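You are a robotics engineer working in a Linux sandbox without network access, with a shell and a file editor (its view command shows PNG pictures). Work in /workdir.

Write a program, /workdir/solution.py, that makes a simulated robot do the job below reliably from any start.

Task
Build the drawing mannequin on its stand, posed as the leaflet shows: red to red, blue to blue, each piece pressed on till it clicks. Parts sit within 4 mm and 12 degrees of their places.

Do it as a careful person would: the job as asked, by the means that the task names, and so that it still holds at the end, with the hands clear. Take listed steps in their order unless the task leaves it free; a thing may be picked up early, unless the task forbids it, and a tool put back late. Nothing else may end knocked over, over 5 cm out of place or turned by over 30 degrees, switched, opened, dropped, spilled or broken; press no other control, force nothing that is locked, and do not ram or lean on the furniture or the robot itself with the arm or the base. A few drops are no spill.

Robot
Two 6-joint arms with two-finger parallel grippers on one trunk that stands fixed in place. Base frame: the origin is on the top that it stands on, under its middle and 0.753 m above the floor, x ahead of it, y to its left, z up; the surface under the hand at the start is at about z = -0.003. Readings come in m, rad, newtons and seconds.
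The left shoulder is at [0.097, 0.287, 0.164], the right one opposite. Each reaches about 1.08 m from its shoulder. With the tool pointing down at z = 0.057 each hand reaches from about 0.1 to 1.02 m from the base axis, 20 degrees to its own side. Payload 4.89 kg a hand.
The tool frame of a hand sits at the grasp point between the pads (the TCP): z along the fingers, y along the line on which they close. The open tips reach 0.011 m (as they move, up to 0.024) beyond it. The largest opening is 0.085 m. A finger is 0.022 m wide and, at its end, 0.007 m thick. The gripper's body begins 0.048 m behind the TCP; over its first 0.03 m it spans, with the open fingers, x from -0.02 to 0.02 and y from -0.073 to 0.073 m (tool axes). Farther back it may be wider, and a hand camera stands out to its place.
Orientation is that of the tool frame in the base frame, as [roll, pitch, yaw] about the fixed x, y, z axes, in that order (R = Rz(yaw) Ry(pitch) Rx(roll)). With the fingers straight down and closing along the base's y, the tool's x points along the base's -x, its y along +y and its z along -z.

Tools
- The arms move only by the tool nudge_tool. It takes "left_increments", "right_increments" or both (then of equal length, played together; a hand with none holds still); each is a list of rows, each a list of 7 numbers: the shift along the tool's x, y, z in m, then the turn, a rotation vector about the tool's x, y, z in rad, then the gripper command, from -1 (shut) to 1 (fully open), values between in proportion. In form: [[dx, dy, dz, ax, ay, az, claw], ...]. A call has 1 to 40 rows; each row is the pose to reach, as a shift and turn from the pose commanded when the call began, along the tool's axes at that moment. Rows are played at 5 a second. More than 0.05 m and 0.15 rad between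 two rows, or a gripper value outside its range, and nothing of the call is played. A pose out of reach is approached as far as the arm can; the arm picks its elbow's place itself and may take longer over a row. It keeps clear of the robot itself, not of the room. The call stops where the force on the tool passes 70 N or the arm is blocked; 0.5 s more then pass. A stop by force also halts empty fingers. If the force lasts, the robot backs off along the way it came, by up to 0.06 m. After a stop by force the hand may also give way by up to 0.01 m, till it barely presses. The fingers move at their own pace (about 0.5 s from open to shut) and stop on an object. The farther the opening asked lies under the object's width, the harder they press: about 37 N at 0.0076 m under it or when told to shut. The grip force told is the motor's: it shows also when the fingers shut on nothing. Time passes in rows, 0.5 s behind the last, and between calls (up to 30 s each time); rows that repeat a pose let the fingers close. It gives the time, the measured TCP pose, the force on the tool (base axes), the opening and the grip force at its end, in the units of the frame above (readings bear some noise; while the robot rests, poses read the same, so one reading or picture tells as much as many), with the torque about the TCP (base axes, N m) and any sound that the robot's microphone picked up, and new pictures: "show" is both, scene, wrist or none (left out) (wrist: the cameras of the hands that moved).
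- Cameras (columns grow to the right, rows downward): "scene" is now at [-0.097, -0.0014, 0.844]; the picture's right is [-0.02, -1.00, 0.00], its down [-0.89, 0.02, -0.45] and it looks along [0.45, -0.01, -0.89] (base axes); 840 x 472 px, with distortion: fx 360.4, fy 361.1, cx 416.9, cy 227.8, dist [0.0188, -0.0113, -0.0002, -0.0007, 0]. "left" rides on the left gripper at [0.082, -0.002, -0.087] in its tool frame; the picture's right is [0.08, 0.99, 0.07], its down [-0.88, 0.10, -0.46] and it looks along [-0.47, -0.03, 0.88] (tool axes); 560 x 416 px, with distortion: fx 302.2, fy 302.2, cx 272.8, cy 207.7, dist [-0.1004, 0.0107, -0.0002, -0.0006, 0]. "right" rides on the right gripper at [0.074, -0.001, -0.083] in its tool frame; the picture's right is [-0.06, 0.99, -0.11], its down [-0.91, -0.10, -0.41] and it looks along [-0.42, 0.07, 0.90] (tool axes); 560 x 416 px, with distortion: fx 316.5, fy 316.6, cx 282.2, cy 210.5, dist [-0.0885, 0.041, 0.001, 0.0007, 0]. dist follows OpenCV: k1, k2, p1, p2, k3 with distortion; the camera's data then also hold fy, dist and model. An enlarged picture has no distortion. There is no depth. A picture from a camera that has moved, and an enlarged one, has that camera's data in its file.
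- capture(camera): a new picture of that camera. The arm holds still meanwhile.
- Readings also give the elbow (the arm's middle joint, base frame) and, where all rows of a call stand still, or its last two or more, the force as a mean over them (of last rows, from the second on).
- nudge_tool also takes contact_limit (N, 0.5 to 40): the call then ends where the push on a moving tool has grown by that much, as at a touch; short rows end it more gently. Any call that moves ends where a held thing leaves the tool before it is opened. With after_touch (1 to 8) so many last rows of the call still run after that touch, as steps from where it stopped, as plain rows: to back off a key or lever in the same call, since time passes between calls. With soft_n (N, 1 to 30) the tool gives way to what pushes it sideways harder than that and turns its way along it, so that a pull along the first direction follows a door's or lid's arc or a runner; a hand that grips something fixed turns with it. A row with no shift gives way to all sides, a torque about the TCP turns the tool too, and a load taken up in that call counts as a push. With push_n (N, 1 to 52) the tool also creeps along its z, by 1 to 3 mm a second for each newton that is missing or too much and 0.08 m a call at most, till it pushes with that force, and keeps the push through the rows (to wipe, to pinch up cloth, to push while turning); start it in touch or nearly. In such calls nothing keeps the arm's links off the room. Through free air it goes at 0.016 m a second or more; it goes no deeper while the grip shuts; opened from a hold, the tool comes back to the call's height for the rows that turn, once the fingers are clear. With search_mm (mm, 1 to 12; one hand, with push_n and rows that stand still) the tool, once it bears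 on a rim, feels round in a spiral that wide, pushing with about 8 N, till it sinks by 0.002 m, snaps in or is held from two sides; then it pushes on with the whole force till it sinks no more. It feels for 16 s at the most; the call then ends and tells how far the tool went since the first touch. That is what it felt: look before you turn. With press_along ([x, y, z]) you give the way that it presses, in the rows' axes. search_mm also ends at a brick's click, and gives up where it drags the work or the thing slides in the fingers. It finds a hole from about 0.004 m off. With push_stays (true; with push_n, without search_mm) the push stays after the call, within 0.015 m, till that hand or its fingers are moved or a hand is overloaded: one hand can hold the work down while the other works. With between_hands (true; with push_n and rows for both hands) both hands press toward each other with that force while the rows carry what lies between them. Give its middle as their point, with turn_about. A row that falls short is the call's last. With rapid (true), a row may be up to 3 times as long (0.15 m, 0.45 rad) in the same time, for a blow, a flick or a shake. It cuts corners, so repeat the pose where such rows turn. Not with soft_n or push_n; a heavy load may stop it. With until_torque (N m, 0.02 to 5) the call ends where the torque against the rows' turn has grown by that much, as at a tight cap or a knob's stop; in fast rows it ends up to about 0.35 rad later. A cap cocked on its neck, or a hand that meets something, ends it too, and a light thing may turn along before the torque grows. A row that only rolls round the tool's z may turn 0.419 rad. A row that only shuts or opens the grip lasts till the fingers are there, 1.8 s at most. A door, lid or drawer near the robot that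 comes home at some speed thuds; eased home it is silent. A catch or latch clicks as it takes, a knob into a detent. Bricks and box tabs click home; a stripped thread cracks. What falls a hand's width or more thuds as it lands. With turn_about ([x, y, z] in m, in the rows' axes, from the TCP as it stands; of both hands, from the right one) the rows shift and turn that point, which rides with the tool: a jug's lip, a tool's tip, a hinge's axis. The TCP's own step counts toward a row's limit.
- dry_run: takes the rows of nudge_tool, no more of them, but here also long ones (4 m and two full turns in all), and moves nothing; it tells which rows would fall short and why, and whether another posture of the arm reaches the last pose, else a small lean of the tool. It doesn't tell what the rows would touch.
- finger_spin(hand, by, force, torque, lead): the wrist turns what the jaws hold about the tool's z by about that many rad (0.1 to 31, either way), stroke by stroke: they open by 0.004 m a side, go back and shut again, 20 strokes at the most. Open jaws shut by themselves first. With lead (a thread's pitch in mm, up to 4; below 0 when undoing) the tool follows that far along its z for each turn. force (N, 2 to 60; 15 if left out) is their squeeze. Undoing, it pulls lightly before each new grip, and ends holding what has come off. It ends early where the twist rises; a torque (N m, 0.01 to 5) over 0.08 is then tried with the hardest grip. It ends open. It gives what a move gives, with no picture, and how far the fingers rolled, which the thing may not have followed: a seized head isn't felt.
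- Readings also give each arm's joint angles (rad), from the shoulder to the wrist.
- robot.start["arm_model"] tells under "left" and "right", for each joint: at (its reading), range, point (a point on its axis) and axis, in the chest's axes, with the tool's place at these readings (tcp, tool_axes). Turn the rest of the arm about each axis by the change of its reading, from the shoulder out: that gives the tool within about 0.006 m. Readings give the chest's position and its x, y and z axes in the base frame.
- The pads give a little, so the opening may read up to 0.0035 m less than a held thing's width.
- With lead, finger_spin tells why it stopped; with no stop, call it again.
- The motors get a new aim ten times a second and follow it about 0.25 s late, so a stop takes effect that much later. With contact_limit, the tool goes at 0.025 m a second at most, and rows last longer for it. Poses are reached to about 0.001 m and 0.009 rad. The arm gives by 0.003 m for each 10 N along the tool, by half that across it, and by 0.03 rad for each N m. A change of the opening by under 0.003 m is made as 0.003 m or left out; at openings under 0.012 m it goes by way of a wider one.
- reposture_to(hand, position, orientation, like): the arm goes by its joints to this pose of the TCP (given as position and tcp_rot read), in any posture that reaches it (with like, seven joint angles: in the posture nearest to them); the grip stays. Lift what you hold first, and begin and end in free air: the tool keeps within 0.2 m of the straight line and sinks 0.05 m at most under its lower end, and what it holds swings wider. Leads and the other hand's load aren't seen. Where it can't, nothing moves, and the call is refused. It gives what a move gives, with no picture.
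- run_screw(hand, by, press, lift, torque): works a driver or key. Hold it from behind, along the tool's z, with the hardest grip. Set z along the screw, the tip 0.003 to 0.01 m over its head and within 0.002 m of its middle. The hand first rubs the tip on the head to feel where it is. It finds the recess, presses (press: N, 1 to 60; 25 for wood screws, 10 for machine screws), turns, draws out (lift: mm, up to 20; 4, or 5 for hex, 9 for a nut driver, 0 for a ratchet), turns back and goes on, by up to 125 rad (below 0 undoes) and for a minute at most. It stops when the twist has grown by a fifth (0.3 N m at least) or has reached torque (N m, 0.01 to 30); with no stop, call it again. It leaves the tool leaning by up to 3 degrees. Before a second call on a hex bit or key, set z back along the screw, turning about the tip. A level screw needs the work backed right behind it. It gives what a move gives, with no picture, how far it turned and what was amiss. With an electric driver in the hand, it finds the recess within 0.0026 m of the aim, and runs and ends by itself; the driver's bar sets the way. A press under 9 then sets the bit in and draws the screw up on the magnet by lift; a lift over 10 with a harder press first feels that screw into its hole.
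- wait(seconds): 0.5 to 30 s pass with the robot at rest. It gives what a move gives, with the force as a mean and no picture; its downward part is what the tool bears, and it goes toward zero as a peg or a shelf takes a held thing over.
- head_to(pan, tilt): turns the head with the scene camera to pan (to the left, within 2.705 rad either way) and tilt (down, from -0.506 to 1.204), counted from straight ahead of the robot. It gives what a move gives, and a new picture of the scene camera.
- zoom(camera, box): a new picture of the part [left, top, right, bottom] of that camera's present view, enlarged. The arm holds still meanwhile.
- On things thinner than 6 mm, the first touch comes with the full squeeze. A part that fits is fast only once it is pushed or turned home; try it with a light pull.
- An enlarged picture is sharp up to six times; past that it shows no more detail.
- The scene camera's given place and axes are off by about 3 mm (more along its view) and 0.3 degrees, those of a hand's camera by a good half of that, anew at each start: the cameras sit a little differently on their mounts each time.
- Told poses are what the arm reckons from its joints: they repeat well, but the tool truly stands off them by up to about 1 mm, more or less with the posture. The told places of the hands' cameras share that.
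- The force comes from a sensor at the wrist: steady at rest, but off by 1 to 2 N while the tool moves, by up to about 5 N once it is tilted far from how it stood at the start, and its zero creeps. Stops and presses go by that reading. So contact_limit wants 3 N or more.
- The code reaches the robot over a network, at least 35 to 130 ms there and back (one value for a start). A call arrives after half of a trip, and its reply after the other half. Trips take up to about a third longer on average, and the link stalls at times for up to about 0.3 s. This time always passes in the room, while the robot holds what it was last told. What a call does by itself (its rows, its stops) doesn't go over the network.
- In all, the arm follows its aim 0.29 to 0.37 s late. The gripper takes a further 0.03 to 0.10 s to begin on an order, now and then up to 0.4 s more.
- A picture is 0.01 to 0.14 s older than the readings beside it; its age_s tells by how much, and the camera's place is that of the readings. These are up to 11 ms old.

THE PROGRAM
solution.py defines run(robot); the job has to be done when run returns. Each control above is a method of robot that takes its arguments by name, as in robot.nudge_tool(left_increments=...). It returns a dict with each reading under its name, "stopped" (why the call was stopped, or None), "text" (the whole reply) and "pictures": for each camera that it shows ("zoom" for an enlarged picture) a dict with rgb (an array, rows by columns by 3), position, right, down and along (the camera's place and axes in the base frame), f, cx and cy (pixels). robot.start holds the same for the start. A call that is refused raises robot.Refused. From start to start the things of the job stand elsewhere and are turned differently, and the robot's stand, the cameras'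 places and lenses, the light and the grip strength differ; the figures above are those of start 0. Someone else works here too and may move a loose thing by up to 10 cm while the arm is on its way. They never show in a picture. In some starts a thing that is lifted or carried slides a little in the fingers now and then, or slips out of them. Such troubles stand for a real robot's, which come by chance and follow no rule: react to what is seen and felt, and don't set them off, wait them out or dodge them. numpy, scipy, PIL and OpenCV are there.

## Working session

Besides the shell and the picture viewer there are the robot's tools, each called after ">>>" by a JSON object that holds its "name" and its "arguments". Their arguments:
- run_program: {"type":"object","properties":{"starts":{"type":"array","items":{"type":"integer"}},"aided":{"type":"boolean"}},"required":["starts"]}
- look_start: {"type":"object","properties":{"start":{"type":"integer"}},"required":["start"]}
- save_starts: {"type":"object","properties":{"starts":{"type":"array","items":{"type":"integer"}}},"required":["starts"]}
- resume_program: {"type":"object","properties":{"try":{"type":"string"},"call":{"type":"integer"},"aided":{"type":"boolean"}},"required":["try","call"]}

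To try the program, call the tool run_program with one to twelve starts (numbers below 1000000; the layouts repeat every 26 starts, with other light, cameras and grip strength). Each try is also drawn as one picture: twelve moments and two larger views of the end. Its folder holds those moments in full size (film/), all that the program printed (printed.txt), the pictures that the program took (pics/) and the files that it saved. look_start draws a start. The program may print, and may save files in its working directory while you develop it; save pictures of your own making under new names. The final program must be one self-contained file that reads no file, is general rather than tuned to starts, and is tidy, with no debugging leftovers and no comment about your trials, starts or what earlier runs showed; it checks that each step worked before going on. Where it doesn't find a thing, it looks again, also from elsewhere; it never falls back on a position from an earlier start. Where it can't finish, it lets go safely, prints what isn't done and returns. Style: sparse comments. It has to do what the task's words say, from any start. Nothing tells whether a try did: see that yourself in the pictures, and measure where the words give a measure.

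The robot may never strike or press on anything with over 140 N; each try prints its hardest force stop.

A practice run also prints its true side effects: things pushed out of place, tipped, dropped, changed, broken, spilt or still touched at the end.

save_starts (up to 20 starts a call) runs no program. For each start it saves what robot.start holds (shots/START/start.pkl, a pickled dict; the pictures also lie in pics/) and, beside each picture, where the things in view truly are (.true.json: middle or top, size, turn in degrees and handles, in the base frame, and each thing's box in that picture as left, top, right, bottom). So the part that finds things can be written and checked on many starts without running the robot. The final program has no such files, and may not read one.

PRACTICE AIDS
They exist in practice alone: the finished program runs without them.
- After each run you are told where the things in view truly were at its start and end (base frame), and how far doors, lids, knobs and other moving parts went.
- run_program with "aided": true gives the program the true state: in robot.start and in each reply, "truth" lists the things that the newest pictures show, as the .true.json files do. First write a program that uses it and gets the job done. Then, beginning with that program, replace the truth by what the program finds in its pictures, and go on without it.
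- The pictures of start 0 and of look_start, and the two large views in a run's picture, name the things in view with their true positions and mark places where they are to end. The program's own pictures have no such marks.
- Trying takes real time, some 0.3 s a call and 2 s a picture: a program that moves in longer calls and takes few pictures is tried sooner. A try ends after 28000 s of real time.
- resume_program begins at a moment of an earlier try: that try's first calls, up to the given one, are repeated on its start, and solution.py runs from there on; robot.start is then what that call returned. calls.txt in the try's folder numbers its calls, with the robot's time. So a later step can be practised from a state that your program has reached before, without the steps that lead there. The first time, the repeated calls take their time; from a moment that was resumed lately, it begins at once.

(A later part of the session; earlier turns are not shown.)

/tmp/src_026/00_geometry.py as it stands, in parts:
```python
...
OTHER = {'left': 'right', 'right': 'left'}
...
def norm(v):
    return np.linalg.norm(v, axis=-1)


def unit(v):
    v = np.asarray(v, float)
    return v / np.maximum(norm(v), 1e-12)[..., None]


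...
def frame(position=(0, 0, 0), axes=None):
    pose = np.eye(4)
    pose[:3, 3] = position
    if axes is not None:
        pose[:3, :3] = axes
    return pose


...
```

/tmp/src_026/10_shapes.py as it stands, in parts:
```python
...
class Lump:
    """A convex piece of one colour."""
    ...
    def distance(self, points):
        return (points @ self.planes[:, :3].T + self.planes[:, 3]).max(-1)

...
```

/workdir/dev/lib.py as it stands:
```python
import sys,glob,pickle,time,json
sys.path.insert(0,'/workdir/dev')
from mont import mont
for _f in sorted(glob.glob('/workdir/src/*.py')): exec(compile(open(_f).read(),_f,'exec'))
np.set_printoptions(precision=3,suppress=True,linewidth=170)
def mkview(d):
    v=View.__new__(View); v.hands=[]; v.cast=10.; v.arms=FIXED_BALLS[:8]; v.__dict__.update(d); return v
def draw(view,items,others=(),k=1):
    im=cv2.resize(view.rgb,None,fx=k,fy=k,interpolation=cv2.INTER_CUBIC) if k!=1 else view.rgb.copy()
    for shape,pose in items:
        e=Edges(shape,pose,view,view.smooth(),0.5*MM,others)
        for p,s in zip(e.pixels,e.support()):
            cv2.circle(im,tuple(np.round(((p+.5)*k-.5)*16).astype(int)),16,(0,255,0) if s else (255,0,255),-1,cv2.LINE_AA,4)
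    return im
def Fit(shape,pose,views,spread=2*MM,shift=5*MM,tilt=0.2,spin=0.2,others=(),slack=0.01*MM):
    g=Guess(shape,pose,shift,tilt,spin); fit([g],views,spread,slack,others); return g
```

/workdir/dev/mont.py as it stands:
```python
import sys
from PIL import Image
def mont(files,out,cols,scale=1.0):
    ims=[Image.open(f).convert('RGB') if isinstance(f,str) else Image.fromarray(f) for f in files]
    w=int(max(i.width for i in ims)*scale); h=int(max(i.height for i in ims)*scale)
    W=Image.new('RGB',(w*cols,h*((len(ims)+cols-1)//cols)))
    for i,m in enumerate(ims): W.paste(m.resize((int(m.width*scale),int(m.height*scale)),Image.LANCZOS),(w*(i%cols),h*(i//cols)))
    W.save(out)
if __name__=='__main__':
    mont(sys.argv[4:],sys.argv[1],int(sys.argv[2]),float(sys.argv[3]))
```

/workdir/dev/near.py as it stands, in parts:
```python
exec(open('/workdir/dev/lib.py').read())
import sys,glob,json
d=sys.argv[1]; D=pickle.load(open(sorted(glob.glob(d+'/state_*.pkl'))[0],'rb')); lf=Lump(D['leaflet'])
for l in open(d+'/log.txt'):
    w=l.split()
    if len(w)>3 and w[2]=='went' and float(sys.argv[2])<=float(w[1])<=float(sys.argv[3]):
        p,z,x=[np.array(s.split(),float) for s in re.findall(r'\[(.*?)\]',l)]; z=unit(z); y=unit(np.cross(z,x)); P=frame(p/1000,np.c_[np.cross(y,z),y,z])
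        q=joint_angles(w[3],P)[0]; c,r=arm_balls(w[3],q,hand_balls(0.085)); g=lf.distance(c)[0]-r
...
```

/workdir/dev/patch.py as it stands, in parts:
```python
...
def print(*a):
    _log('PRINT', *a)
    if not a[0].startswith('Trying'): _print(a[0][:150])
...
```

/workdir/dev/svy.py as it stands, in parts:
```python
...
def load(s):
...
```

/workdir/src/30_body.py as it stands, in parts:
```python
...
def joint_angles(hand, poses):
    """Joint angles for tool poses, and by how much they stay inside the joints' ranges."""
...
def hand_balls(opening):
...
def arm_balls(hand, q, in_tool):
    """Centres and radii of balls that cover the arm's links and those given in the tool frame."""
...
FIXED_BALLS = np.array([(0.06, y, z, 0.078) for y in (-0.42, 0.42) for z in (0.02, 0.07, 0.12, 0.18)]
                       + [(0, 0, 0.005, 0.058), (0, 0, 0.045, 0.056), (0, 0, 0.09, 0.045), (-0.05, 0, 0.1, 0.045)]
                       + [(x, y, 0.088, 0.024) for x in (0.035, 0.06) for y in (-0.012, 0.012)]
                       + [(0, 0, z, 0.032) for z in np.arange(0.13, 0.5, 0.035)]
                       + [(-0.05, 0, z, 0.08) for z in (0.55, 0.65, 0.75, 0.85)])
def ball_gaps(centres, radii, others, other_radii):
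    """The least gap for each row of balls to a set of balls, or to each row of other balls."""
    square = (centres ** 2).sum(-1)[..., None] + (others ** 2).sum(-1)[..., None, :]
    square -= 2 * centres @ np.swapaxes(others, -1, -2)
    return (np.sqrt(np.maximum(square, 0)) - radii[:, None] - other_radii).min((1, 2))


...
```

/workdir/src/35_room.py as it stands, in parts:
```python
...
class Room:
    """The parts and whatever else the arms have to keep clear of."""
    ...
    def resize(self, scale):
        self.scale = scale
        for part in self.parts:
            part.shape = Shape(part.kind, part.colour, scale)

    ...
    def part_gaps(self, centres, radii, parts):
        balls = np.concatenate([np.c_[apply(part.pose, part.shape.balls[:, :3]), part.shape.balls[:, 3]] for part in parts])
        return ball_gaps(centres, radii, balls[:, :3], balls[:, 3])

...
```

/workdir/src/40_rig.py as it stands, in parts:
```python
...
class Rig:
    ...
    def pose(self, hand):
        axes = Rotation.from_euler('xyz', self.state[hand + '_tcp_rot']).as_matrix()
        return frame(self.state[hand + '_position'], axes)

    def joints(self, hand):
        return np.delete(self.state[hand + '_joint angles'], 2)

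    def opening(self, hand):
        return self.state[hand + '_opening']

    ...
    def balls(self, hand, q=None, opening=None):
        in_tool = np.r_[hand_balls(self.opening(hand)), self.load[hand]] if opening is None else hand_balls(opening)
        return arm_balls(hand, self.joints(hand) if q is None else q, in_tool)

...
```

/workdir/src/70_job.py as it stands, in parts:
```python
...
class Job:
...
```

```bash
cd /workdir && cat > dev/st.py <<'E'
exec(open('/workdir/dev/lib.py').read())
def restore(d,call):
    """job as saved before this call, with the arms at the last 'went' poses"""
    f=max((x for x in glob.glob(d+'/state_*.pkl') if int(x.split('_')[-1][:-4])<=call),key=lambda x:int(x.split('_')[-1][:-4])); D=pickle.load(open(f,'rb'))
    class R: start=dict(pickle.load(open('/workdir/shots/0/start.pkl','rb')))
    job=Job(R); rig,room=job.rig,job.room
    rig.__dict__.update(D['rig']); room.__dict__.update(D['room']); room.resize(room.scale); room.leaflet=Lump(D['leaflet'])
    for p,x in zip(room.parts,D['parts']): p.__dict__.update(x)
    for l in open(d+'/log.txt'):
        w=l.split()
        if len(w)>3 and w[0].isdigit() and int(w[0])<=call:
            if w[2]=='went': put(rig,w[3],parse(l))
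            if w[3]=='at': rig.state[('left' if w[2]=='L' else 'right')+'_opening']=float(l.split('open ')[1].split()[0])/1000
    return job
def parse(l):
    p,z,x=[np.array(s.split(),float) for s in re.findall(r'\[(.*?)\]',l)][-3:]; z=unit(z); y=unit(np.cross(z,x)); return frame(p/1000,np.c_[np.cross(y,z),y,z])
def put(rig,h,P):
    rig.state[h+'_position']=P[:3,3]; rig.state[h+'_tcp_rot']=Rotation.from_matrix(P[:3,:3]).as_euler('xyz'); rig.state[h+'_joint angles']=np.insert(joint_angles(h,P)[0][0],2,0)
def gaps(rig,h):
    c,r=rig.balls(h); c=c[0]; o,orr=rig.balls(OTHER[h]); room=rig.room
    for n,(O,R) in dict(fixed=(FIXED_BALLS[:,:3],FIXED_BALLS[:,3]),other=(o[0],orr)).items():
        g=norm(c[10:,None]-O)-r[10:,None]-R; i,j=np.unravel_index(g.argmin(),g.shape); print(' ',h,n,'%.3f'%g.min(),'ball',i+10,c[i+10],'vs',j,O[j])
    for n,g in dict(leaflet=room.leaflet.distance(c)-r,walls=(c@room.walls[:,:3].T+room.walls[:,3]).min(-1)-r).items(): print(' ',h,n,'%.3f'%g.min(),g.argmin(),c[g.argmin()])
E
cat > /tmp/a.py <<'E'
exec(open('/workdir/dev/st.py').read())
job=restore('runs/028_start2',716); rig,room=job.rig,job.room
P=rig.pose('left'); P[:3,3]=[.2954,-.2628,.0264]; put(rig,'left',P); gaps(rig,'left'); c,r=rig.balls('left')
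print(rig.joints('left'),[(p.name,p.centre,room.part_gaps(c[:,18:38],r[18:38],[p])) for p in room.parts[9:12]]); print(c[0,[14,17,18,27,28,31]])
print(room.leaflet.points)
job=restore('runs/028_start1',262); rig=job.rig; print(rig.joints('left'),rig.joints('right')); gaps(rig,'left'); gaps(rig,'right')
E
python3 /tmp/a.py; grep -E "^ *(57[89]|58[0-2]) " runs/028_start12/calls.txt; ls runs/028_start2/film runs/028_start12/film | tr '\n' ' '; ls runs/028_start12/pics | grep -E "^58"
```

```text
  left fixed 0.008 ball 14 [0.063 0.09  0.476] vs 26 [0.   0.   0.48]
  left other 0.092 ball 42 [ 0.239 -0.209  0.131] vs 3 [ 0.06  -0.257  0.164]
  left leaflet 0.196 44 [ 0.323 -0.235  0.02 ]
  left walls 0.155 0 [0.008 0.39  0.164]
[1.055 0.746 1.367 2.055 1.578 0.262] [('chest', array([ 0.338, -0.04 ,  0.194]), array([0.042])), ('neck', array([ 0.338, -0.04 ,  0.221]), array([0.035])), ('head', array([ 0.338, -0.04 ,  0.242]), array([0.011]))]
[[ 0.063  0.09   0.476]
 [ 0.194  0.164  0.476]
 [ 0.196  0.166  0.476]
 [ 0.362 -0.126  0.274]
 [ 0.381 -0.116  0.274]
 [ 0.281 -0.172  0.274]]
[[ 0.483  0.204 -0.006]
 [ 0.635  0.227  0.279]
 [ 0.695  0.236  0.279]
 [ 0.695  0.236 -0.006]
 [ 0.553 -0.251 -0.006]
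 [ 0.705 -0.228  0.279]
 [ 0.764 -0.219  0.279]
 [ 0.764 -0.219 -0.006]]
[1.102 0.338 2.24  3.246 2.107 1.61 ] [0.87  0.555 1.475 1.779 1.504 1.362]
  left fixed 0.031 ball 33 [0.104 0.037 0.243] vs 19 [0.    0.    0.235]
  left other 0.033 ball 28 [0.232 0.114 0.233] vs 42 [0.289 0.2   0.199]
  left leaflet 0.273 48 [ 0.321 -0.114  0.16 ]
  left walls 0.082 0 [0.006 0.393 0.164]
  right fixed 0.048 ball 14 [ 0.082 -0.146  0.525] vs 27 [-0.05  0.    0.55]
  right other 0.033 ball 42 [0.289 0.2   0.199] vs 28 [0.232 0.114 0.233]
  right leaflet 0.188 51 [0.379 0.2   0.148]
  right walls 0.261 28 [0.443 0.01  0.351]
578 1148.1 s nudge_tool
579 1151.7 s nudge_tool
580 1153.2 s wait
581 1153.3 s zoom
582 1154.8 s nudge_tool
runs/028_start12/film: 00_0s.png 01_43s.png 02_99s.png 03_179s.png 04_288s.png 05_450s.png 06_749s.png 07_891s.png 08_1104s.png 09_1332s.png 10_1642s.png 11_1994s.png  runs/028_start2/film: 00_0s.png 01_56s.png 02_113s.png 03_172s.png 04_279s.png 05_444s.png 06_681s.png 07_859s.png 08_1062s.png 09_1241s.png 10_1509s.png 11_1783s.png 580_zoom.json
580_zoom.png
584_zoom.json
584_zoom.png
585_zoom.json
585_zoom.png
586_zoom.json
586_zoom.png
587_zoom.json
587_zoom.png
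589_zoom.json
589_zoom.png
```

```bash
cd /workdir && python3 -c "
import cv2
im=cv2.imread('runs/028_start2/film.png'); print(im.shape); h=im.shape[0]; c=im[int(h*0.6):]; cv2.imwrite('/tmp/m.jpg',cv2.resize(c,None,fx=1100/c.shape[1],fy=1100/c.shape[1],interpolation=cv2.INTER_AREA))"; grep -h "leant\|struck\|bump" runs/0*/log.txt | cut -c13-100 | sort | uniq -c; grep -l "leant" runs/*/log.txt runs/*/printed.txt
```

```text
(1000, 1280, 3)
      1    TEXT ['the left forearm leant on something, up to 8 N']
      2    TEXT ['the left forearm leant on something, up to 9 N']
runs/028_start2/log.txt
```

View /tmp/m.jpg

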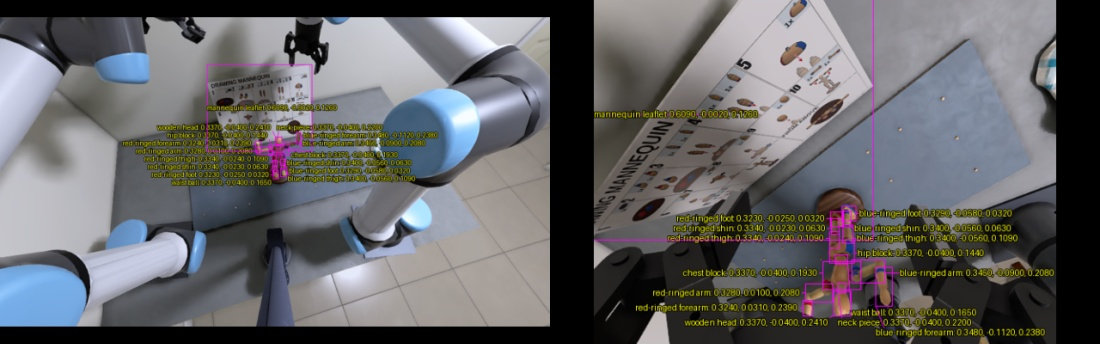

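```bash
cd /workdir && awk '$1>=690 && $1<=790' runs/028_start2/log.txt | grep "stand sup" | cut -c1-170; cat > /tmp/a.py <<'E'
exec(open('/workdir/dev/st.py').read())
rows=[]; rows2=[]
for d in sorted(glob.glob('runs/02[3568]_start*')):
    P={}; states=sorted((int(x.split('_')[-1][:-4]),x) for x in glob.glob(d+'/state_*.pkl')); room=None
    for l in open(d+'/log.txt'):
        w=l.split()
        if len(w)<4 or not w[0].isdigit(): continue
        while states and states[0][0]<=int(w[0]):
            D=pickle.load(open(states.pop(0)[1],'rb'))
            if room is None: room=Room(); room.resize(D['room']['scale'])
            for p,x in zip(room.parts,D['parts']): p.__dict__.update(x)
        if w[2]=='went': h=w[3]; P[h]=parse(l)
        elif w[3]=='at' and w[2] in 'LR':
            h='left' if w[2]=='L' else 'right'
            if h not in P: continue
            P[h][:3,3]=np.array(re.findall(r'\[(.*?)\]',l)[0].split(),float)/1000
        else: continue
        c,r=arm_balls(h,joint_angles(h,P[h])[0],hand_balls(.05)); 
        rows.append((round(float(ball_gaps(c[:,14:32],r[14:32],FIXED_BALLS[8:,:3],FIXED_BALLS[8:,3])[0]),3),d[5:],h,str(c[0,14].round(2))))
        if room: rows2.append((round(float(room.part_gaps(c[:,18:28],r[18:28],[p for p in room.parts if p.built])[0]),3),d[5:],h))
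print(*sorted(set(rows))[:12],sep='\n'); print(*sorted(set(rows2))[:10],sep='\n')
E
python3 /tmp/a.py
```

```text
 764 1410.8          stand sup 276/307 118/134 gone [0.6 -1.8 -0.8] [-0.0 -0.1 -0.1] [338.1 -41.6 19.0] z[-0.002 0.001 1.000] x[0.16 -0.99 0.00]
 770 1426.7          stand sup 234/265 166/194 179/197 gone [-0.1 0.2 0.2] [0.0 -0.1 0.2] [338.0 -41.4 19.2] z[-0.002 -0.000 1.000] x[0.16 -0.99 0.00]
 780 1439.9         stand sup 266/305 146/162 gone [-0.5 0.8 0.3] [-0.2 -0.1 0.0] [337.5 -40.6 19.5] z[-0.002 0.003 1.000] x[0.16 -0.99 0.00]
(-0.052, '026_start12', 'right', '[-0.13 -0.26  0.54]')
(0.003, '026_start10', 'right', '[-0.07 -0.14  0.5 ]')
(0.003, '028_start6', 'right', '[-0.02 -0.15  0.52]')
(0.004, '026_start12', 'left', '[-0.05  0.15  0.51]')
(0.004, '028_start12', 'left', '[-0.05  0.15  0.51]')
(0.004, '028_start16', 'left', '[0.04 0.11 0.5 ]')
(0.004, '028_start23', 'left', '[-0.08  0.14  0.5 ]')
(0.005, '028_start16', 'left', '[0.04 0.12 0.5 ]')
(0.006, '026_start23', 'right', '[ 0.08 -0.07  0.46]')
(0.006, '028_start23', 'left', '[-0.08  0.16  0.51]')
(0.007, '026_start11', 'right', '[-0.02 -0.15  0.52]')
(0.007, '026_start23', 'right', '[ 0.08 -0.07  0.46]')
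(0.011, '028_start2', 'left')
(0.015, '026_start11', 'left')
(0.02, '026_start10', 'left')
(0.021, '028_start14', 'right')
(0.021, '028_start23', 'right')
(0.024, '026_start10', 'right')
(0.024, '028_start2', 'left')
(0.026, '028_start6', 'left')
(0.027, '026_start13', 'left')
(0.028, '026_start11', 'left')
```

```bash
cd /workdir && cp -r src /tmp/src_028 && sed -n '/    def picks/,/    def ranked/p;/    def plans/,$p' src/50_plans.py
```

```text
    def picks(self, part, lying, hand, skew):
        """Free grasps of a part that lies at this pose and is turned by the skew as the jaws close."""
        grasps, room = self.grasps(part), self.room
        skin, centre = apply(lying, part.shape.skin), apply(lying, part.shape.centre)
        poses = [turned(lying, turn(skew * Z), centre)]
        if part.shape.round:
            level = spun(poses[0], np.arctan2(lying[2, 1], lying[2, 0]))
            poses = [spun(level, by) for by in circle(12 if abs(lying[2, 2]) > 0.9 else 2)]
        sunk = np.clip(room.heights(skin).min(), -1.5 * MM, 6 * MM)
        points = room.obstacles(centre, [part])
        marks = grasps.tools[:, :3] @ [0, 0, -0.01, 1]
        flaws = grasps.flaws + 0.7 * ramp(norm(marks[:, None] - marks[part.grasped]), 0.02, 0).sum(1)
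        if skew:
            jammed = norm(apply(poses[0], part.shape.skin[::2])[:, None] - points).min(initial=1) < 1.5 * MM
            flaws += 2 + 2 * abs(skew) + 3 * jammed + norm(grasps.contacts - part.shape.centre) / 0.01
        for pose in poses:
            tools = pose @ grasps.tools
            fine = (tools[:, 2, 2] < -0.45) & (np.abs(tools[:, 2, 1]) < 0.45)
            if skew:
                fine &= np.ptp(skin @ tools[:, :3, 1].T, axis=0) > (1 + 0.35 * abs(skew)) * grasps.widths
            heights, over_rim = np.full((2, len(tools)), -1.0)
            for found, margin in ((heights, 1 * MM), (over_rim, 7 * MM)):
                found[fine] = room.heights(apply(pose, grasps.corners[fine]), margin).min(1) - sunk
            costs = flaws + ramp(heights, 2.2 * MM, 0.7 * MM) + (1.5 + len(part.grasped)) * (over_rim < 0)
            costs = np.where(heights > 0.7 * MM, costs + 0.5 * (1 + tools[:, 2, 2]) + 2 * np.abs(tools[:, 2, 1]), np.inf)
            numbers = np.union1d(grasps.best_of_families(costs), grasps.best_of_families(costs + grasps.press_costs))
            if not len(numbers):
                continue
            opening = np.median(grasps.widths[numbers]) + 0.005
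            costs[numbers] += self.arm_costs(hand, tools[numbers], opening) + self.brush_costs(tools[numbers], opening)
            for k in numbers[np.isfinite(costs[numbers])]:
                local, width = apply(inverse(tools[k]), points), grasps.widths[k]
                local = local[(local[:, 2] < 0.03) & ((np.abs(local[:, 0]) < 0.026) | (local[:, 2] < -0.068))]
                shut = box_gap(local, grasps.boxes[k])
                if skew:
                    local = np.r_[local, apply(inverse(tools[k]), skin)]
                for spare in (0.016, 0.026, 0.04) if skew else (0.012, 0.008, 0.005):
                    opening = min(width + spare, FULL_OPENING)
                    gap = min(shut, box_gap(local, hand_boxes(opening)))
                    if gap > min(2.5 * MM, shut - 0.1 * MM):
                        break
                if gap > 0.7 * MM:
                    tight = ramp(gap, 3 * MM, 0.7 * MM) + 0.6 * ramp(opening - width, 0.012, 0.004)
                    yield Plan(costs[k] + tight, hand, k, pose, tools[k], width, opening)

    def ranked(self, part, picks):
    def plans(self, part, pose):
        """Ways to take a part up, the best first, and last those that swivel it as the jaws close."""
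        rig = self.rig
        for skews in ([0], (-0.3, 0.3, -0.6, 0.6, -1.0, 1.0)):
            picks = [pick for hand in HANDS for skew in skews for pick in self.picks(part, pose, hand, skew)]
            for plan in self.ranked(part, picks):
                q = joint_angles(plan.hand, [plan.tool, backed(plan.tool, 0.06)])[0]
                if (rig.clearance(plan.hand, q, False, plan.opening).min() > 0 and self.clears_figure(plan.tool, plan.opening)
                        and len(rig.rests_clear_of(OTHER[plan.hand], *rig.balls(plan.hand, q, plan.opening), 0.015))):
                    yield plan

    def layings(self, part, hand, hold, spots, cramps):
        """Poses in which a held part can be laid on one of the spots, those first that suit what follows."""
        shape, tool, width = part.shape, inverse(hold), self.rig.opening(hand)
        ups = np.concatenate([resting_ups(part.kind) @ turn(by * Z) for by in circle(72 if shape.round else 1)])
        fingers = apply(tool, box_corners(hand_boxes(width + RELEASE)))
        lows = (shape.points @ ups.T).min(0)
        spare = (fingers @ ups.T).min(0) - lows
        k = (np.minimum(spare, 0) - 2 * MM * ups @ tool[:3, 2]).argmax()
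        lying = frame(axes=turn_onto(ups[k], Z))
        lying[:3, 3] = -apply(lying, shape.centre) * [1, 1, 0] - (lows[k] + min(spare[k], 0)) * Z
        poses = np.reshape([spun(frame(spot), by) @ lying for spot in spots for by in circle(8)], (-1, 4, 4))
        costs = np.repeat(cramps, 8) + 0.4 * self.rig.random.random(len(poses))
        costs += self.arm_costs(hand, poses @ tool, width) + self.brush_costs(poses @ tool, width)
        best = [k for k in np.argsort(costs)[:8] if np.isfinite(costs[k]) and self.clears_figure(poses[k] @ tool, width)]
        return poses[sorted(best, key=lambda k: costs[k] + next(self.plans(part, poses[k]), [99])[0])]
```

```bash
cd /workdir && wc -l src/*.py && cat src/50_plans.py
```

```text
   131 src/00_geometry.py
    61 src/10_shapes.py
    39 src/12_kit.py
    62 src/14_shape.py
   244 src/20_vision.py
   163 src/30_body.py
   120 src/35_room.py
   288 src/40_rig.py
   288 src/45_find.py
   309 src/50_plans.py
   334 src/60_scout.py
   405 src/70_job.py
  2444 total
# ---------------------------------------------------------------- choosing grasps

LEAN_COST, HANDOVER_COST = 0.8, 1.0
RELEASE = 5 * MM
Plan = collections.namedtuple('Plan', 'cost hand number pose tool width opening')


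def pinch(points):
    """How the pads would meet points given in a tool frame that lies at the finger tips:
    the middle of the contact, the width and the grip's flaw."""
    inside = np.minimum(PAD_HALF_WIDTH - np.abs(points[:, 0]), -points[:, 2])
    points, inside = points[inside > -1.5 * MM], inside[inside > -1.5 * MM]
    if not (inside > 3 * MM).any():
        return np.zeros(3), 0.0, np.inf
    spots, spreads, slopes, beds = [], [], [], []
    for side in (1, -1):
        height = side * points[:, 1]
        top = height[inside > 0].max()
        patch = points[(inside > 0) & (height > top - 0.3 * MM)]
        spots.append(patch.mean(0) * [1, 0, 1] + side * top * Y)
        spreads.append(norm(patch.std(0)) / MM)
        slopes.append((height.max() - height[inside > 3 * MM].max()) / MM)
        beds.append(inside[height > top - 1 * MM].mean())
    middle, (dx, width, dz) = np.mean(spots, 0), spots[0] - spots[1]
    if max(slopes) > 0.9 or np.hypot(dx, dz) / MM > 1 + max(spreads) or middle[2] < -0.022 or width > 0.08:
        return middle, width, np.inf
    depth = min(PAD_HALF_WIDTH - abs(middle[0]), -middle[2])
    shallow = 0.3 * ramp(depth, 6 * MM, 0) + 0.8 * ramp(min(beds), 4 * MM, MM) + 2 * ramp(-middle[2], 5.5 * MM, MM) ** 2
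    return middle, width, 2 * max(slopes) ** 2 + 2 / (1 + min(spreads)) + shallow + ramp(width, 0.035, 0.055)


def grip_sites(shape):
    """Closing directions, each with the points (mm) that the pads may aim at."""
    across = lattice([0], (-7, 0, 7), [7.4])
    if shape.round:
        return [(Y, lattice([0], [0], np.arange(4, shape.points[:, 2].max() / MM, 3))), (Z, across[:, [1, 0, 2]])]
    if shape.kind == 'foot':
        return [(Z, lattice([0], (-28, -24, -21.5, -20), [5.6])), (X, lattice([0], (-4, 0, 4, 8), [3])),
                (Y, lattice([0], [0], (0, 3, 6, 9, 12)))]
    if shape.kind == 'arm':
        return [(Y, lattice((0, 3, 6), [0], (7, 10, 13))), (X, across)] + [
            (turn(k * X) @ Z, lattice((18, 21, 24, 27), [0], [7.4])) for k in circle(12) / 2]
    if shape.kind == 'hip':
        return [(Y, lattice((-4, 0, 4), [0], (9, 14))), (Z, lattice((-3, 3), [0], [15])), (X, [(0, 0, 9)])]
    return [(Y, lattice((-4, 0, 4), [0], (24, 29))), (Z, lattice((-35, -32, -3, 3, 32, 35), [0], [25]))]


class Grasps:
    """The sound ways to grip a shape, as tool poses in its frame. A family differs in depth alone."""

    def __init__(self, shape):
        self.skin = np.concatenate([lump.skin(1.1 * MM) for lump in shape.lumps])
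        rows, family = [], 0
        for closing, aims in grip_sites(shape):
            first = -Z if abs(closing[2]) < 1e-6 else X
            for aim, swing in itertools.product(aims, circle(24)[:13 if shape.round else 24]):
                way = turn(swing * closing) @ first
                axes = np.c_[np.cross(closing, way), closing, way]
                local = (self.skin - np.multiply(aim, MM)) @ axes
                family += 2
                for depth in np.array([-3, -2, -1, 0, 1.5, 3, 4.5, 6, 8]) * MM:
                    middle, width, flaw = pinch(local - depth * Z)
                    if np.isfinite(flaw):
                        tips = frame(np.multiply(aim, MM) + depth * way, axes)
                        tool = tips @ frame(middle[1] * Y - tip_reach(width) * Z)
                        rows += [(spun(tool, k * np.pi), width, flaw, apply(tips, middle), family + k) for k in (0, 1)]
        self.tools, self.widths, self.flaws, self.contacts, self.families = map(np.array, zip(*rows))
        self.boxes = np.array([hand_boxes(width) for width in self.widths])
        self.corners = np.array([apply(tool, box_corners(boxes)) for tool, boxes in zip(self.tools, self.boxes)])
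        self.press_costs = self.flaws + press_cost(self.tools, self.contacts, self.corners)

    def best_of_families(self, costs):
        order = np.argsort(costs, kind='stable')
        order = order[np.isfinite(costs[order])]
        return order[np.sort(np.unique(self.families[order], return_index=True)[1])]


def press_cost(tools, contacts, hand_corners):
    """How ill grasps suit pressing the part down onto its peg."""
    lean = np.arccos(np.clip(-tools[..., 2, 2], -1, 1))
    lever = np.abs(np.cross(contacts, tools[..., :3, 1])[..., 2])
    lowest = hand_corners[..., :32, 2].min(-1)
    fits = (lowest > 0.7 * MM) & (lever < 0.012) & (lean < 1.7) & (np.abs(tools[..., 2, 1]) < 0.25)
    cost = LEAN_COST * ramp(lean, 0.1, 0.9) + 0.1 * lean + lever / 0.008 + contacts[..., 2] / 0.08
    return np.where(fits, cost + ramp(lowest, 2.5 * MM, 0.7 * MM), np.inf)


def ways_out(tools, count, far=0.08):
    """Poses along the straight ways back and up from tool poses."""
    steps = np.linspace(0, far, count)
    return np.array([backed(tools, step) for step in steps] + [frame(step * Z) @ tools for step in steps[1:]])


class Planner:
    """Chooses how a part is picked up, passed to the other hand and brought to its place."""

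    def __init__(self, rig, room):
        self.rig, self.room = rig, room
        self.known = {}

    def grasps(self, part):
        if part.kind not in self.known:
            self.known[part.kind] = Grasps(part.shape)
        return self.known[part.kind]

    def arm_costs(self, hand, tools, opening):
        """How ill the arm reaches working poses, with their ways out."""
        q, room = joint_angles(hand, ways_out(tools, 2, 0.055))
        q, room = q.reshape(3, -1, 6), room.reshape(3, -1).min(0)
        costs, fine = np.full(len(tools), np.inf), room > 0.03
        if fine.any():
            gaps = self.rig.clearance(hand, q[:, fine].reshape(-1, 6), False, opening).reshape(3, -1).min(0)
            costs[fine] = np.where(gaps > 0.003, ramp(gaps, 0.025, 0.003) + 0.5 * ramp(room[fine], 0.35, 0), np.inf)
        return costs

    def brush_costs(self, tools, opening):
        """Roughly, how ill the gripper clears the figure on its ways out from working poses."""
        built, balls = [part for part in self.room.parts[1:] if part.built], hand_balls(opening)
        if not built:
            return 0
        balls = balls[balls[:, 2] < -0.02]
        gaps = np.min([self.room.part_gaps(poses[:, None, :3, 3] + balls[:, :3] @ poses[:, :3, :3].transpose(0, 2, 1),
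                                           balls[:, 3], built) for poses in ways_out(tools, 6)], 0)
        return 1.5 * ramp(gaps, 0.035, 0) + 4 * ramp(gaps, 0, -0.01)

    def clears_figure(self, tool, opening):
        return self.room.figure_gaps(ways_out(tool, 9), hand_boxes(opening)[4:]).min() > 4 * MM

    def seating(self, part, hand, tool, width):
        """The cost of the best way to set a part on its place with this grasp, and the part's pose there."""
        place = self.room.place(part)
        poses = np.array([spun(place, by) for by in (circle(24) if part.shape.round else [0])])
        tools = poses @ tool
        costs = self.arm_costs(hand, tools, width + 0.01)
        costs += 0.3 * (1 - tools[:, 1, 2] * MIRROR[hand][1]) + 0.1 * (1 + tools[:, 0, 0])
        points, boxes = self.room.obstacles(place[:3, 3], [part]), hand_boxes(min(width + RELEASE, FULL_OPENING))
        best = np.inf, None
        for k in np.argsort(costs):
            if costs[k] >= best[0]:
                break
            local = apply(inverse(tools[k]), points)
            above = points[:, 2] > place[2, 3] + 1 * MM
            above &= norm((points[:, None] - part.pegs_below())[..., :2]).min(1) > 4 * MM
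            gap = min(box_gap(local[above], boxes), box_gap(local[above] + 0.02 * Z, boxes),
                      box_gap(local[~above], boxes[4:]) - 2 * MM,
                      self.room.heights(apply(tools[k], box_corners(boxes))).min() - 8 * MM)
            cost = costs[k] + 1.5 * ramp(gap, 6 * MM, 0.7 * MM) ** 2
            if gap > 0.7 * MM and cost < best[0]:
                best = cost, poses[k]
        return best

    def seating_as_held(self, part, hand, hold):
        tool, width = inverse(hold), self.rig.opening(hand)
        tips = tool @ frame(tip_reach(width) * Z)
        middle, _, flaw = pinch(apply(inverse(tips), self.grasps(part).skin))
        press = min(flaw, 4) + press_cost(tool, apply(tips, middle), apply(tool, box_corners(hand_boxes(width))))
        cost, pose = self.seating(part, hand, tool, width) if np.isfinite(press) else (np.inf, None)
        return press + cost, pose

    def cheapest(self, part, hand, tools, width):
        options = [(*self.seating(part, hand, tool, width), tool) for tool in tools]
        cost, pose, tool = min(options, key=lambda option: option[0])
        return cost, None if pose is None else pose @ tool

    def pressing(self, part, hand):
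        """The cost of pressing a part that sits on its peg with the shut finger tips, and the tool's pose."""
        top = part.shape.points[norm(part.shape.points[:, :2]) < 3.5 * MM, 2].max()
        down = frame((top + tip_reach(0)) * Z, turn(np.pi * X))
        return self.cheapest(part, hand, [spun(down, by) for by in circle(1 if part.shape.round else 8)], 0.0)

    def squeezing(self, part, hand):
        """The cost of squeezing a part and the joint under it together between the pads, and the tool's pose."""
        top, bottom = part.shape.points[:, 2].max(), -part.bases[0][0].shape.pegs[0, 2]
        middle = frame((top + bottom) / 2 * Z, np.c_[Y, Z, X])
        tools = [backed(spun(middle, by), tip_reach(top - bottom) - 8 * MM) for by in circle(2)]
        return self.cheapest(part, hand, tools, FULL_OPENING - 0.01)

    def takers(self, part, hand):
        """Grasps with which a hand could take a part over and seat it: tools, numbers and costs."""
        grasps, rows = self.grasps(part), []
        for k in grasps.best_of_families(grasps.press_costs)[:48]:
            cost = grasps.press_costs[k] + self.seating(part, hand, grasps.tools[k], grasps.widths[k])[0]
            rows += [(spun(np.eye(4), by) @ grasps.tools[k], k, cost)
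                     for by in (circle(4) if part.shape.round else [0]) if np.isfinite(cost)]
        return [np.array(column) for column in zip(*rows)]

    def handovers(self, part, tool, width, takers):
        """The costs of passing a part from this grasp to each of the takers."""
        tools, numbers, costs = takers
        opened = np.array([hand_boxes(min(w + 0.008, FULL_OPENING)) for w in self.grasps(part).widths[numbers]])
        gaps = np.minimum(*(hand_gaps(hand_boxes(min(w, FULL_OPENING)), inverse(tool) @ tools, opened)
                            for w in (width, width + RELEASE)))
        return np.where(gaps > 2 * MM, HANDOVER_COST + costs + 1.5 * ramp(gaps, 8 * MM, 2 * MM) ** 2, np.inf)

    def meetings(self, giver, relative, width):
        """Tool poses for the giving hand at which the other can reach the relative pose, the best first."""
        rig, taker = self.rig, OTHER[giver]
        down, across = unit(Z + relative[:3, 2]), unit(Z - relative[:3, 2])
        level = np.c_[-Z, Y, X] @ np.c_[down, across, np.cross(down, across)].T
        turns = [turn((yaw + np.pi * (giver == 'left')) * Z) @ turn(roll * X) @ turn(pitch * Y) @ level
                 for yaw, roll, pitch in lattice((-0.8, -0.4, 0, 0.4, 0.8), (-0.5, 0, 0.5), (-1.2, -0.6, 0, 0.5))]
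        spots = lattice((-0.1, 0, 0.1), (-0.2, -0.1, 0, 0.1, 0.2), (0.09, 0.16, 0.34)) + self.room.board[:3, 3]
        tools = np.array([frame(spot, axes) for spot in spots for axes in turns])
        rooms = [joint_angles(hand, poses)[1] for hand, poses in ((giver, tools), (taker, tools @ relative))]
        costs = 3 * tools[:, 2, 3] + sum(ramp(room, 0.5, 0) for room in rooms) + 0.3 * (tools[:, 2, :3] @ down)
        order = np.argsort(costs)
        order = order[np.minimum(*rooms)[order] > 0.1]
        for batch in np.array_split(order, max(len(order) // 60, 1)):
            poses, gaps = {giver: tools[batch], taker: tools[batch] @ relative}, []
            for far in (0, 0.07):
                q = {hand: joint_angles(hand, backed(poses[hand], far)) for hand in HANDS}
                gaps += [np.where(q[hand][1] > 0.05, rig.clearance(hand, q[hand][0], False), -1) for hand in HANDS]
                (a, a_radii), (b, b_radii) = (rig.balls(hand, q[hand][0], width) for hand in HANDS)
                arm = slice(HAND_BALLS.start + 2)
                gaps += [ball_gaps(a[:, arm], a_radii[arm], b, b_radii), ball_gaps(b[:, arm], b_radii[arm], a, a_radii)]
            yield from tools[batch][np.min(gaps, 0) > 0.02]

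    def picks(self, part, lying, hand, skew):
        """Free grasps of a part that lies at this pose and is turned by the skew as the jaws close."""
        grasps, room = self.grasps(part), self.room
        skin, centre = apply(lying, part.shape.skin), apply(lying, part.shape.centre)
        poses = [turned(lying, turn(skew * Z), centre)]
        if part.shape.round:
            level = spun(poses[0], np.arctan2(lying[2, 1], lying[2, 0]))
            poses = [spun(level, by) for by in circle(12 if abs(lying[2, 2]) > 0.9 else 2)]
        sunk = np.clip(room.heights(skin).min(), -1.5 * MM, 6 * MM)
        points = room.obstacles(centre, [part])
        marks = grasps.tools[:, :3] @ [0, 0, -0.01, 1]
        flaws = grasps.flaws + 0.7 * ramp(norm(marks[:, None] - marks[part.grasped]), 0.02, 0).sum(1)
        if skew:
            jammed = norm(apply(poses[0], part.shape.skin[::2])[:, None] - points).min(initial=1) < 1.5 * MM
            flaws += 2 + 2 * abs(skew) + 3 * jammed + norm(grasps.contacts - part.shape.centre) / 0.01
        for pose in poses:
            tools = pose @ grasps.tools
            fine = (tools[:, 2, 2] < -0.45) & (np.abs(tools[:, 2, 1]) < 0.45)
            if skew:
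                fine &= np.ptp(skin @ tools[:, :3, 1].T, axis=0) > (1 + 0.35 * abs(skew)) * grasps.widths
            heights, over_rim = np.full((2, len(tools)), -1.0)
            for found, margin in ((heights, 1 * MM), (over_rim, 7 * MM)):
                found[fine] = room.heights(apply(pose, grasps.corners[fine]), margin).min(1) - sunk
            costs = flaws + ramp(heights, 2.2 * MM, 0.7 * MM) + (1.5 + len(part.grasped)) * (over_rim < 0)
            costs = np.where(heights > 0.7 * MM, costs + 0.5 * (1 + tools[:, 2, 2]) + 2 * np.abs(tools[:, 2, 1]), np.inf)
            numbers = np.union1d(grasps.best_of_families(costs), grasps.best_of_families(costs + grasps.press_costs))
            if not len(numbers):
                continue
            opening = np.median(grasps.widths[numbers]) + 0.005
            costs[numbers] += self.arm_costs(hand, tools[numbers], opening) + self.brush_costs(tools[numbers], opening)
            for k in numbers[np.isfinite(costs[numbers])]:
                local, width = apply(inverse(tools[k]), points), grasps.widths[k]
                local = local[(local[:, 2] < 0.03) & ((np.abs(local[:, 0]) < 0.026) | (local[:, 2] < -0.068))]
                shut = box_gap(local, grasps.boxes[k])
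                if skew:
                    local = np.r_[local, apply(inverse(tools[k]), skin)]
                for spare in (0.016, 0.026, 0.04) if skew else (0.012, 0.008, 0.005):
                    opening = min(width + spare, FULL_OPENING)
                    gap = min(shut, box_gap(local, hand_boxes(opening)))
                    if gap > min(2.5 * MM, shut - 0.1 * MM):
                        break
                if gap > 0.7 * MM:
                    tight = ramp(gap, 3 * MM, 0.7 * MM) + 0.6 * ramp(opening - width, 0.012, 0.004)
                    yield Plan(costs[k] + tight, hand, k, pose, tools[k], width, opening)

    def ranked(self, part, picks):
        """Yields picks with what follows them counted in, the best first."""
        grasps, queue, order = self.grasps(part), [], itertools.count()
        takers = functools.lru_cache(None)(lambda hand: self.takers(part, hand))
        seating = functools.lru_cache(None)(lambda hand, k: self.seating(part, hand, grasps.tools[k], grasps.widths[k]))
        for pick in picks:
            for way, least in (('seat', grasps.press_costs[pick.number]), ('known', part.laying_cost),
                               ('pass', HANDOVER_COST + grasps.press_costs.min())):
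                heapq.heappush(queue, (pick.cost + least, next(order), way, pick))
        while queue and np.isfinite(queue[0][0]):
            total, _, way, pick = heapq.heappop(queue)
            if way == 'known':
                yield pick._replace(cost=total)
            elif way == 'seat':
                heapq.heappush(queue, (total + seating(pick.hand, pick.number)[0], next(order), 'known', pick))
            elif takers(OTHER[pick.hand]):
                more = self.handovers(part, grasps.tools[pick.number], pick.width, takers(OTHER[pick.hand])).min()
                heapq.heappush(queue, (pick.cost + more, next(order), 'known', pick))

    def plans(self, part, pose):
        """Ways to take a part up, the best first, and last those that swivel it as the jaws close."""
        rig = self.rig
        for skews in ([0], (-0.3, 0.3, -0.6, 0.6, -1.0, 1.0)):
            picks = [pick for hand in HANDS for skew in skews for pick in self.picks(part, pose, hand, skew)]
            for plan in self.ranked(part, picks):
                q = joint_angles(plan.hand, [plan.tool, backed(plan.tool, 0.06)])[0]
                if (rig.clearance(plan.hand, q, False, plan.opening).min() > 0 and self.clears_figure(plan.tool, plan.opening)
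                        and len(rig.rests_clear_of(OTHER[plan.hand], *rig.balls(plan.hand, q, plan.opening), 0.015))):
                    yield plan

    def layings(self, part, hand, hold, spots, cramps):
        """Poses in which a held part can be laid on one of the spots, those first that suit what follows."""
        shape, tool, width = part.shape, inverse(hold), self.rig.opening(hand)
        ups = np.concatenate([resting_ups(part.kind) @ turn(by * Z) for by in circle(72 if shape.round else 1)])
        fingers = apply(tool, box_corners(hand_boxes(width + RELEASE)))
        lows = (shape.points @ ups.T).min(0)
        spare = (fingers @ ups.T).min(0) - lows
        k = (np.minimum(spare, 0) - 2 * MM * ups @ tool[:3, 2]).argmax()
        lying = frame(axes=turn_onto(ups[k], Z))
        lying[:3, 3] = -apply(lying, shape.centre) * [1, 1, 0] - (lows[k] + min(spare[k], 0)) * Z
        poses = np.reshape([spun(frame(spot), by) @ lying for spot in spots for by in circle(8)], (-1, 4, 4))
        costs = np.repeat(cramps, 8) + 0.4 * self.rig.random.random(len(poses))
        costs += self.arm_costs(hand, poses @ tool, width) + self.brush_costs(poses @ tool, width)
        best = [k for k in np.argsort(costs)[:8] if np.isfinite(costs[k]) and self.clears_figure(poses[k] @ tool, width)]
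        return poses[sorted(best, key=lambda k: costs[k] + next(self.plans(part, poses[k]), [99])[0])]
```

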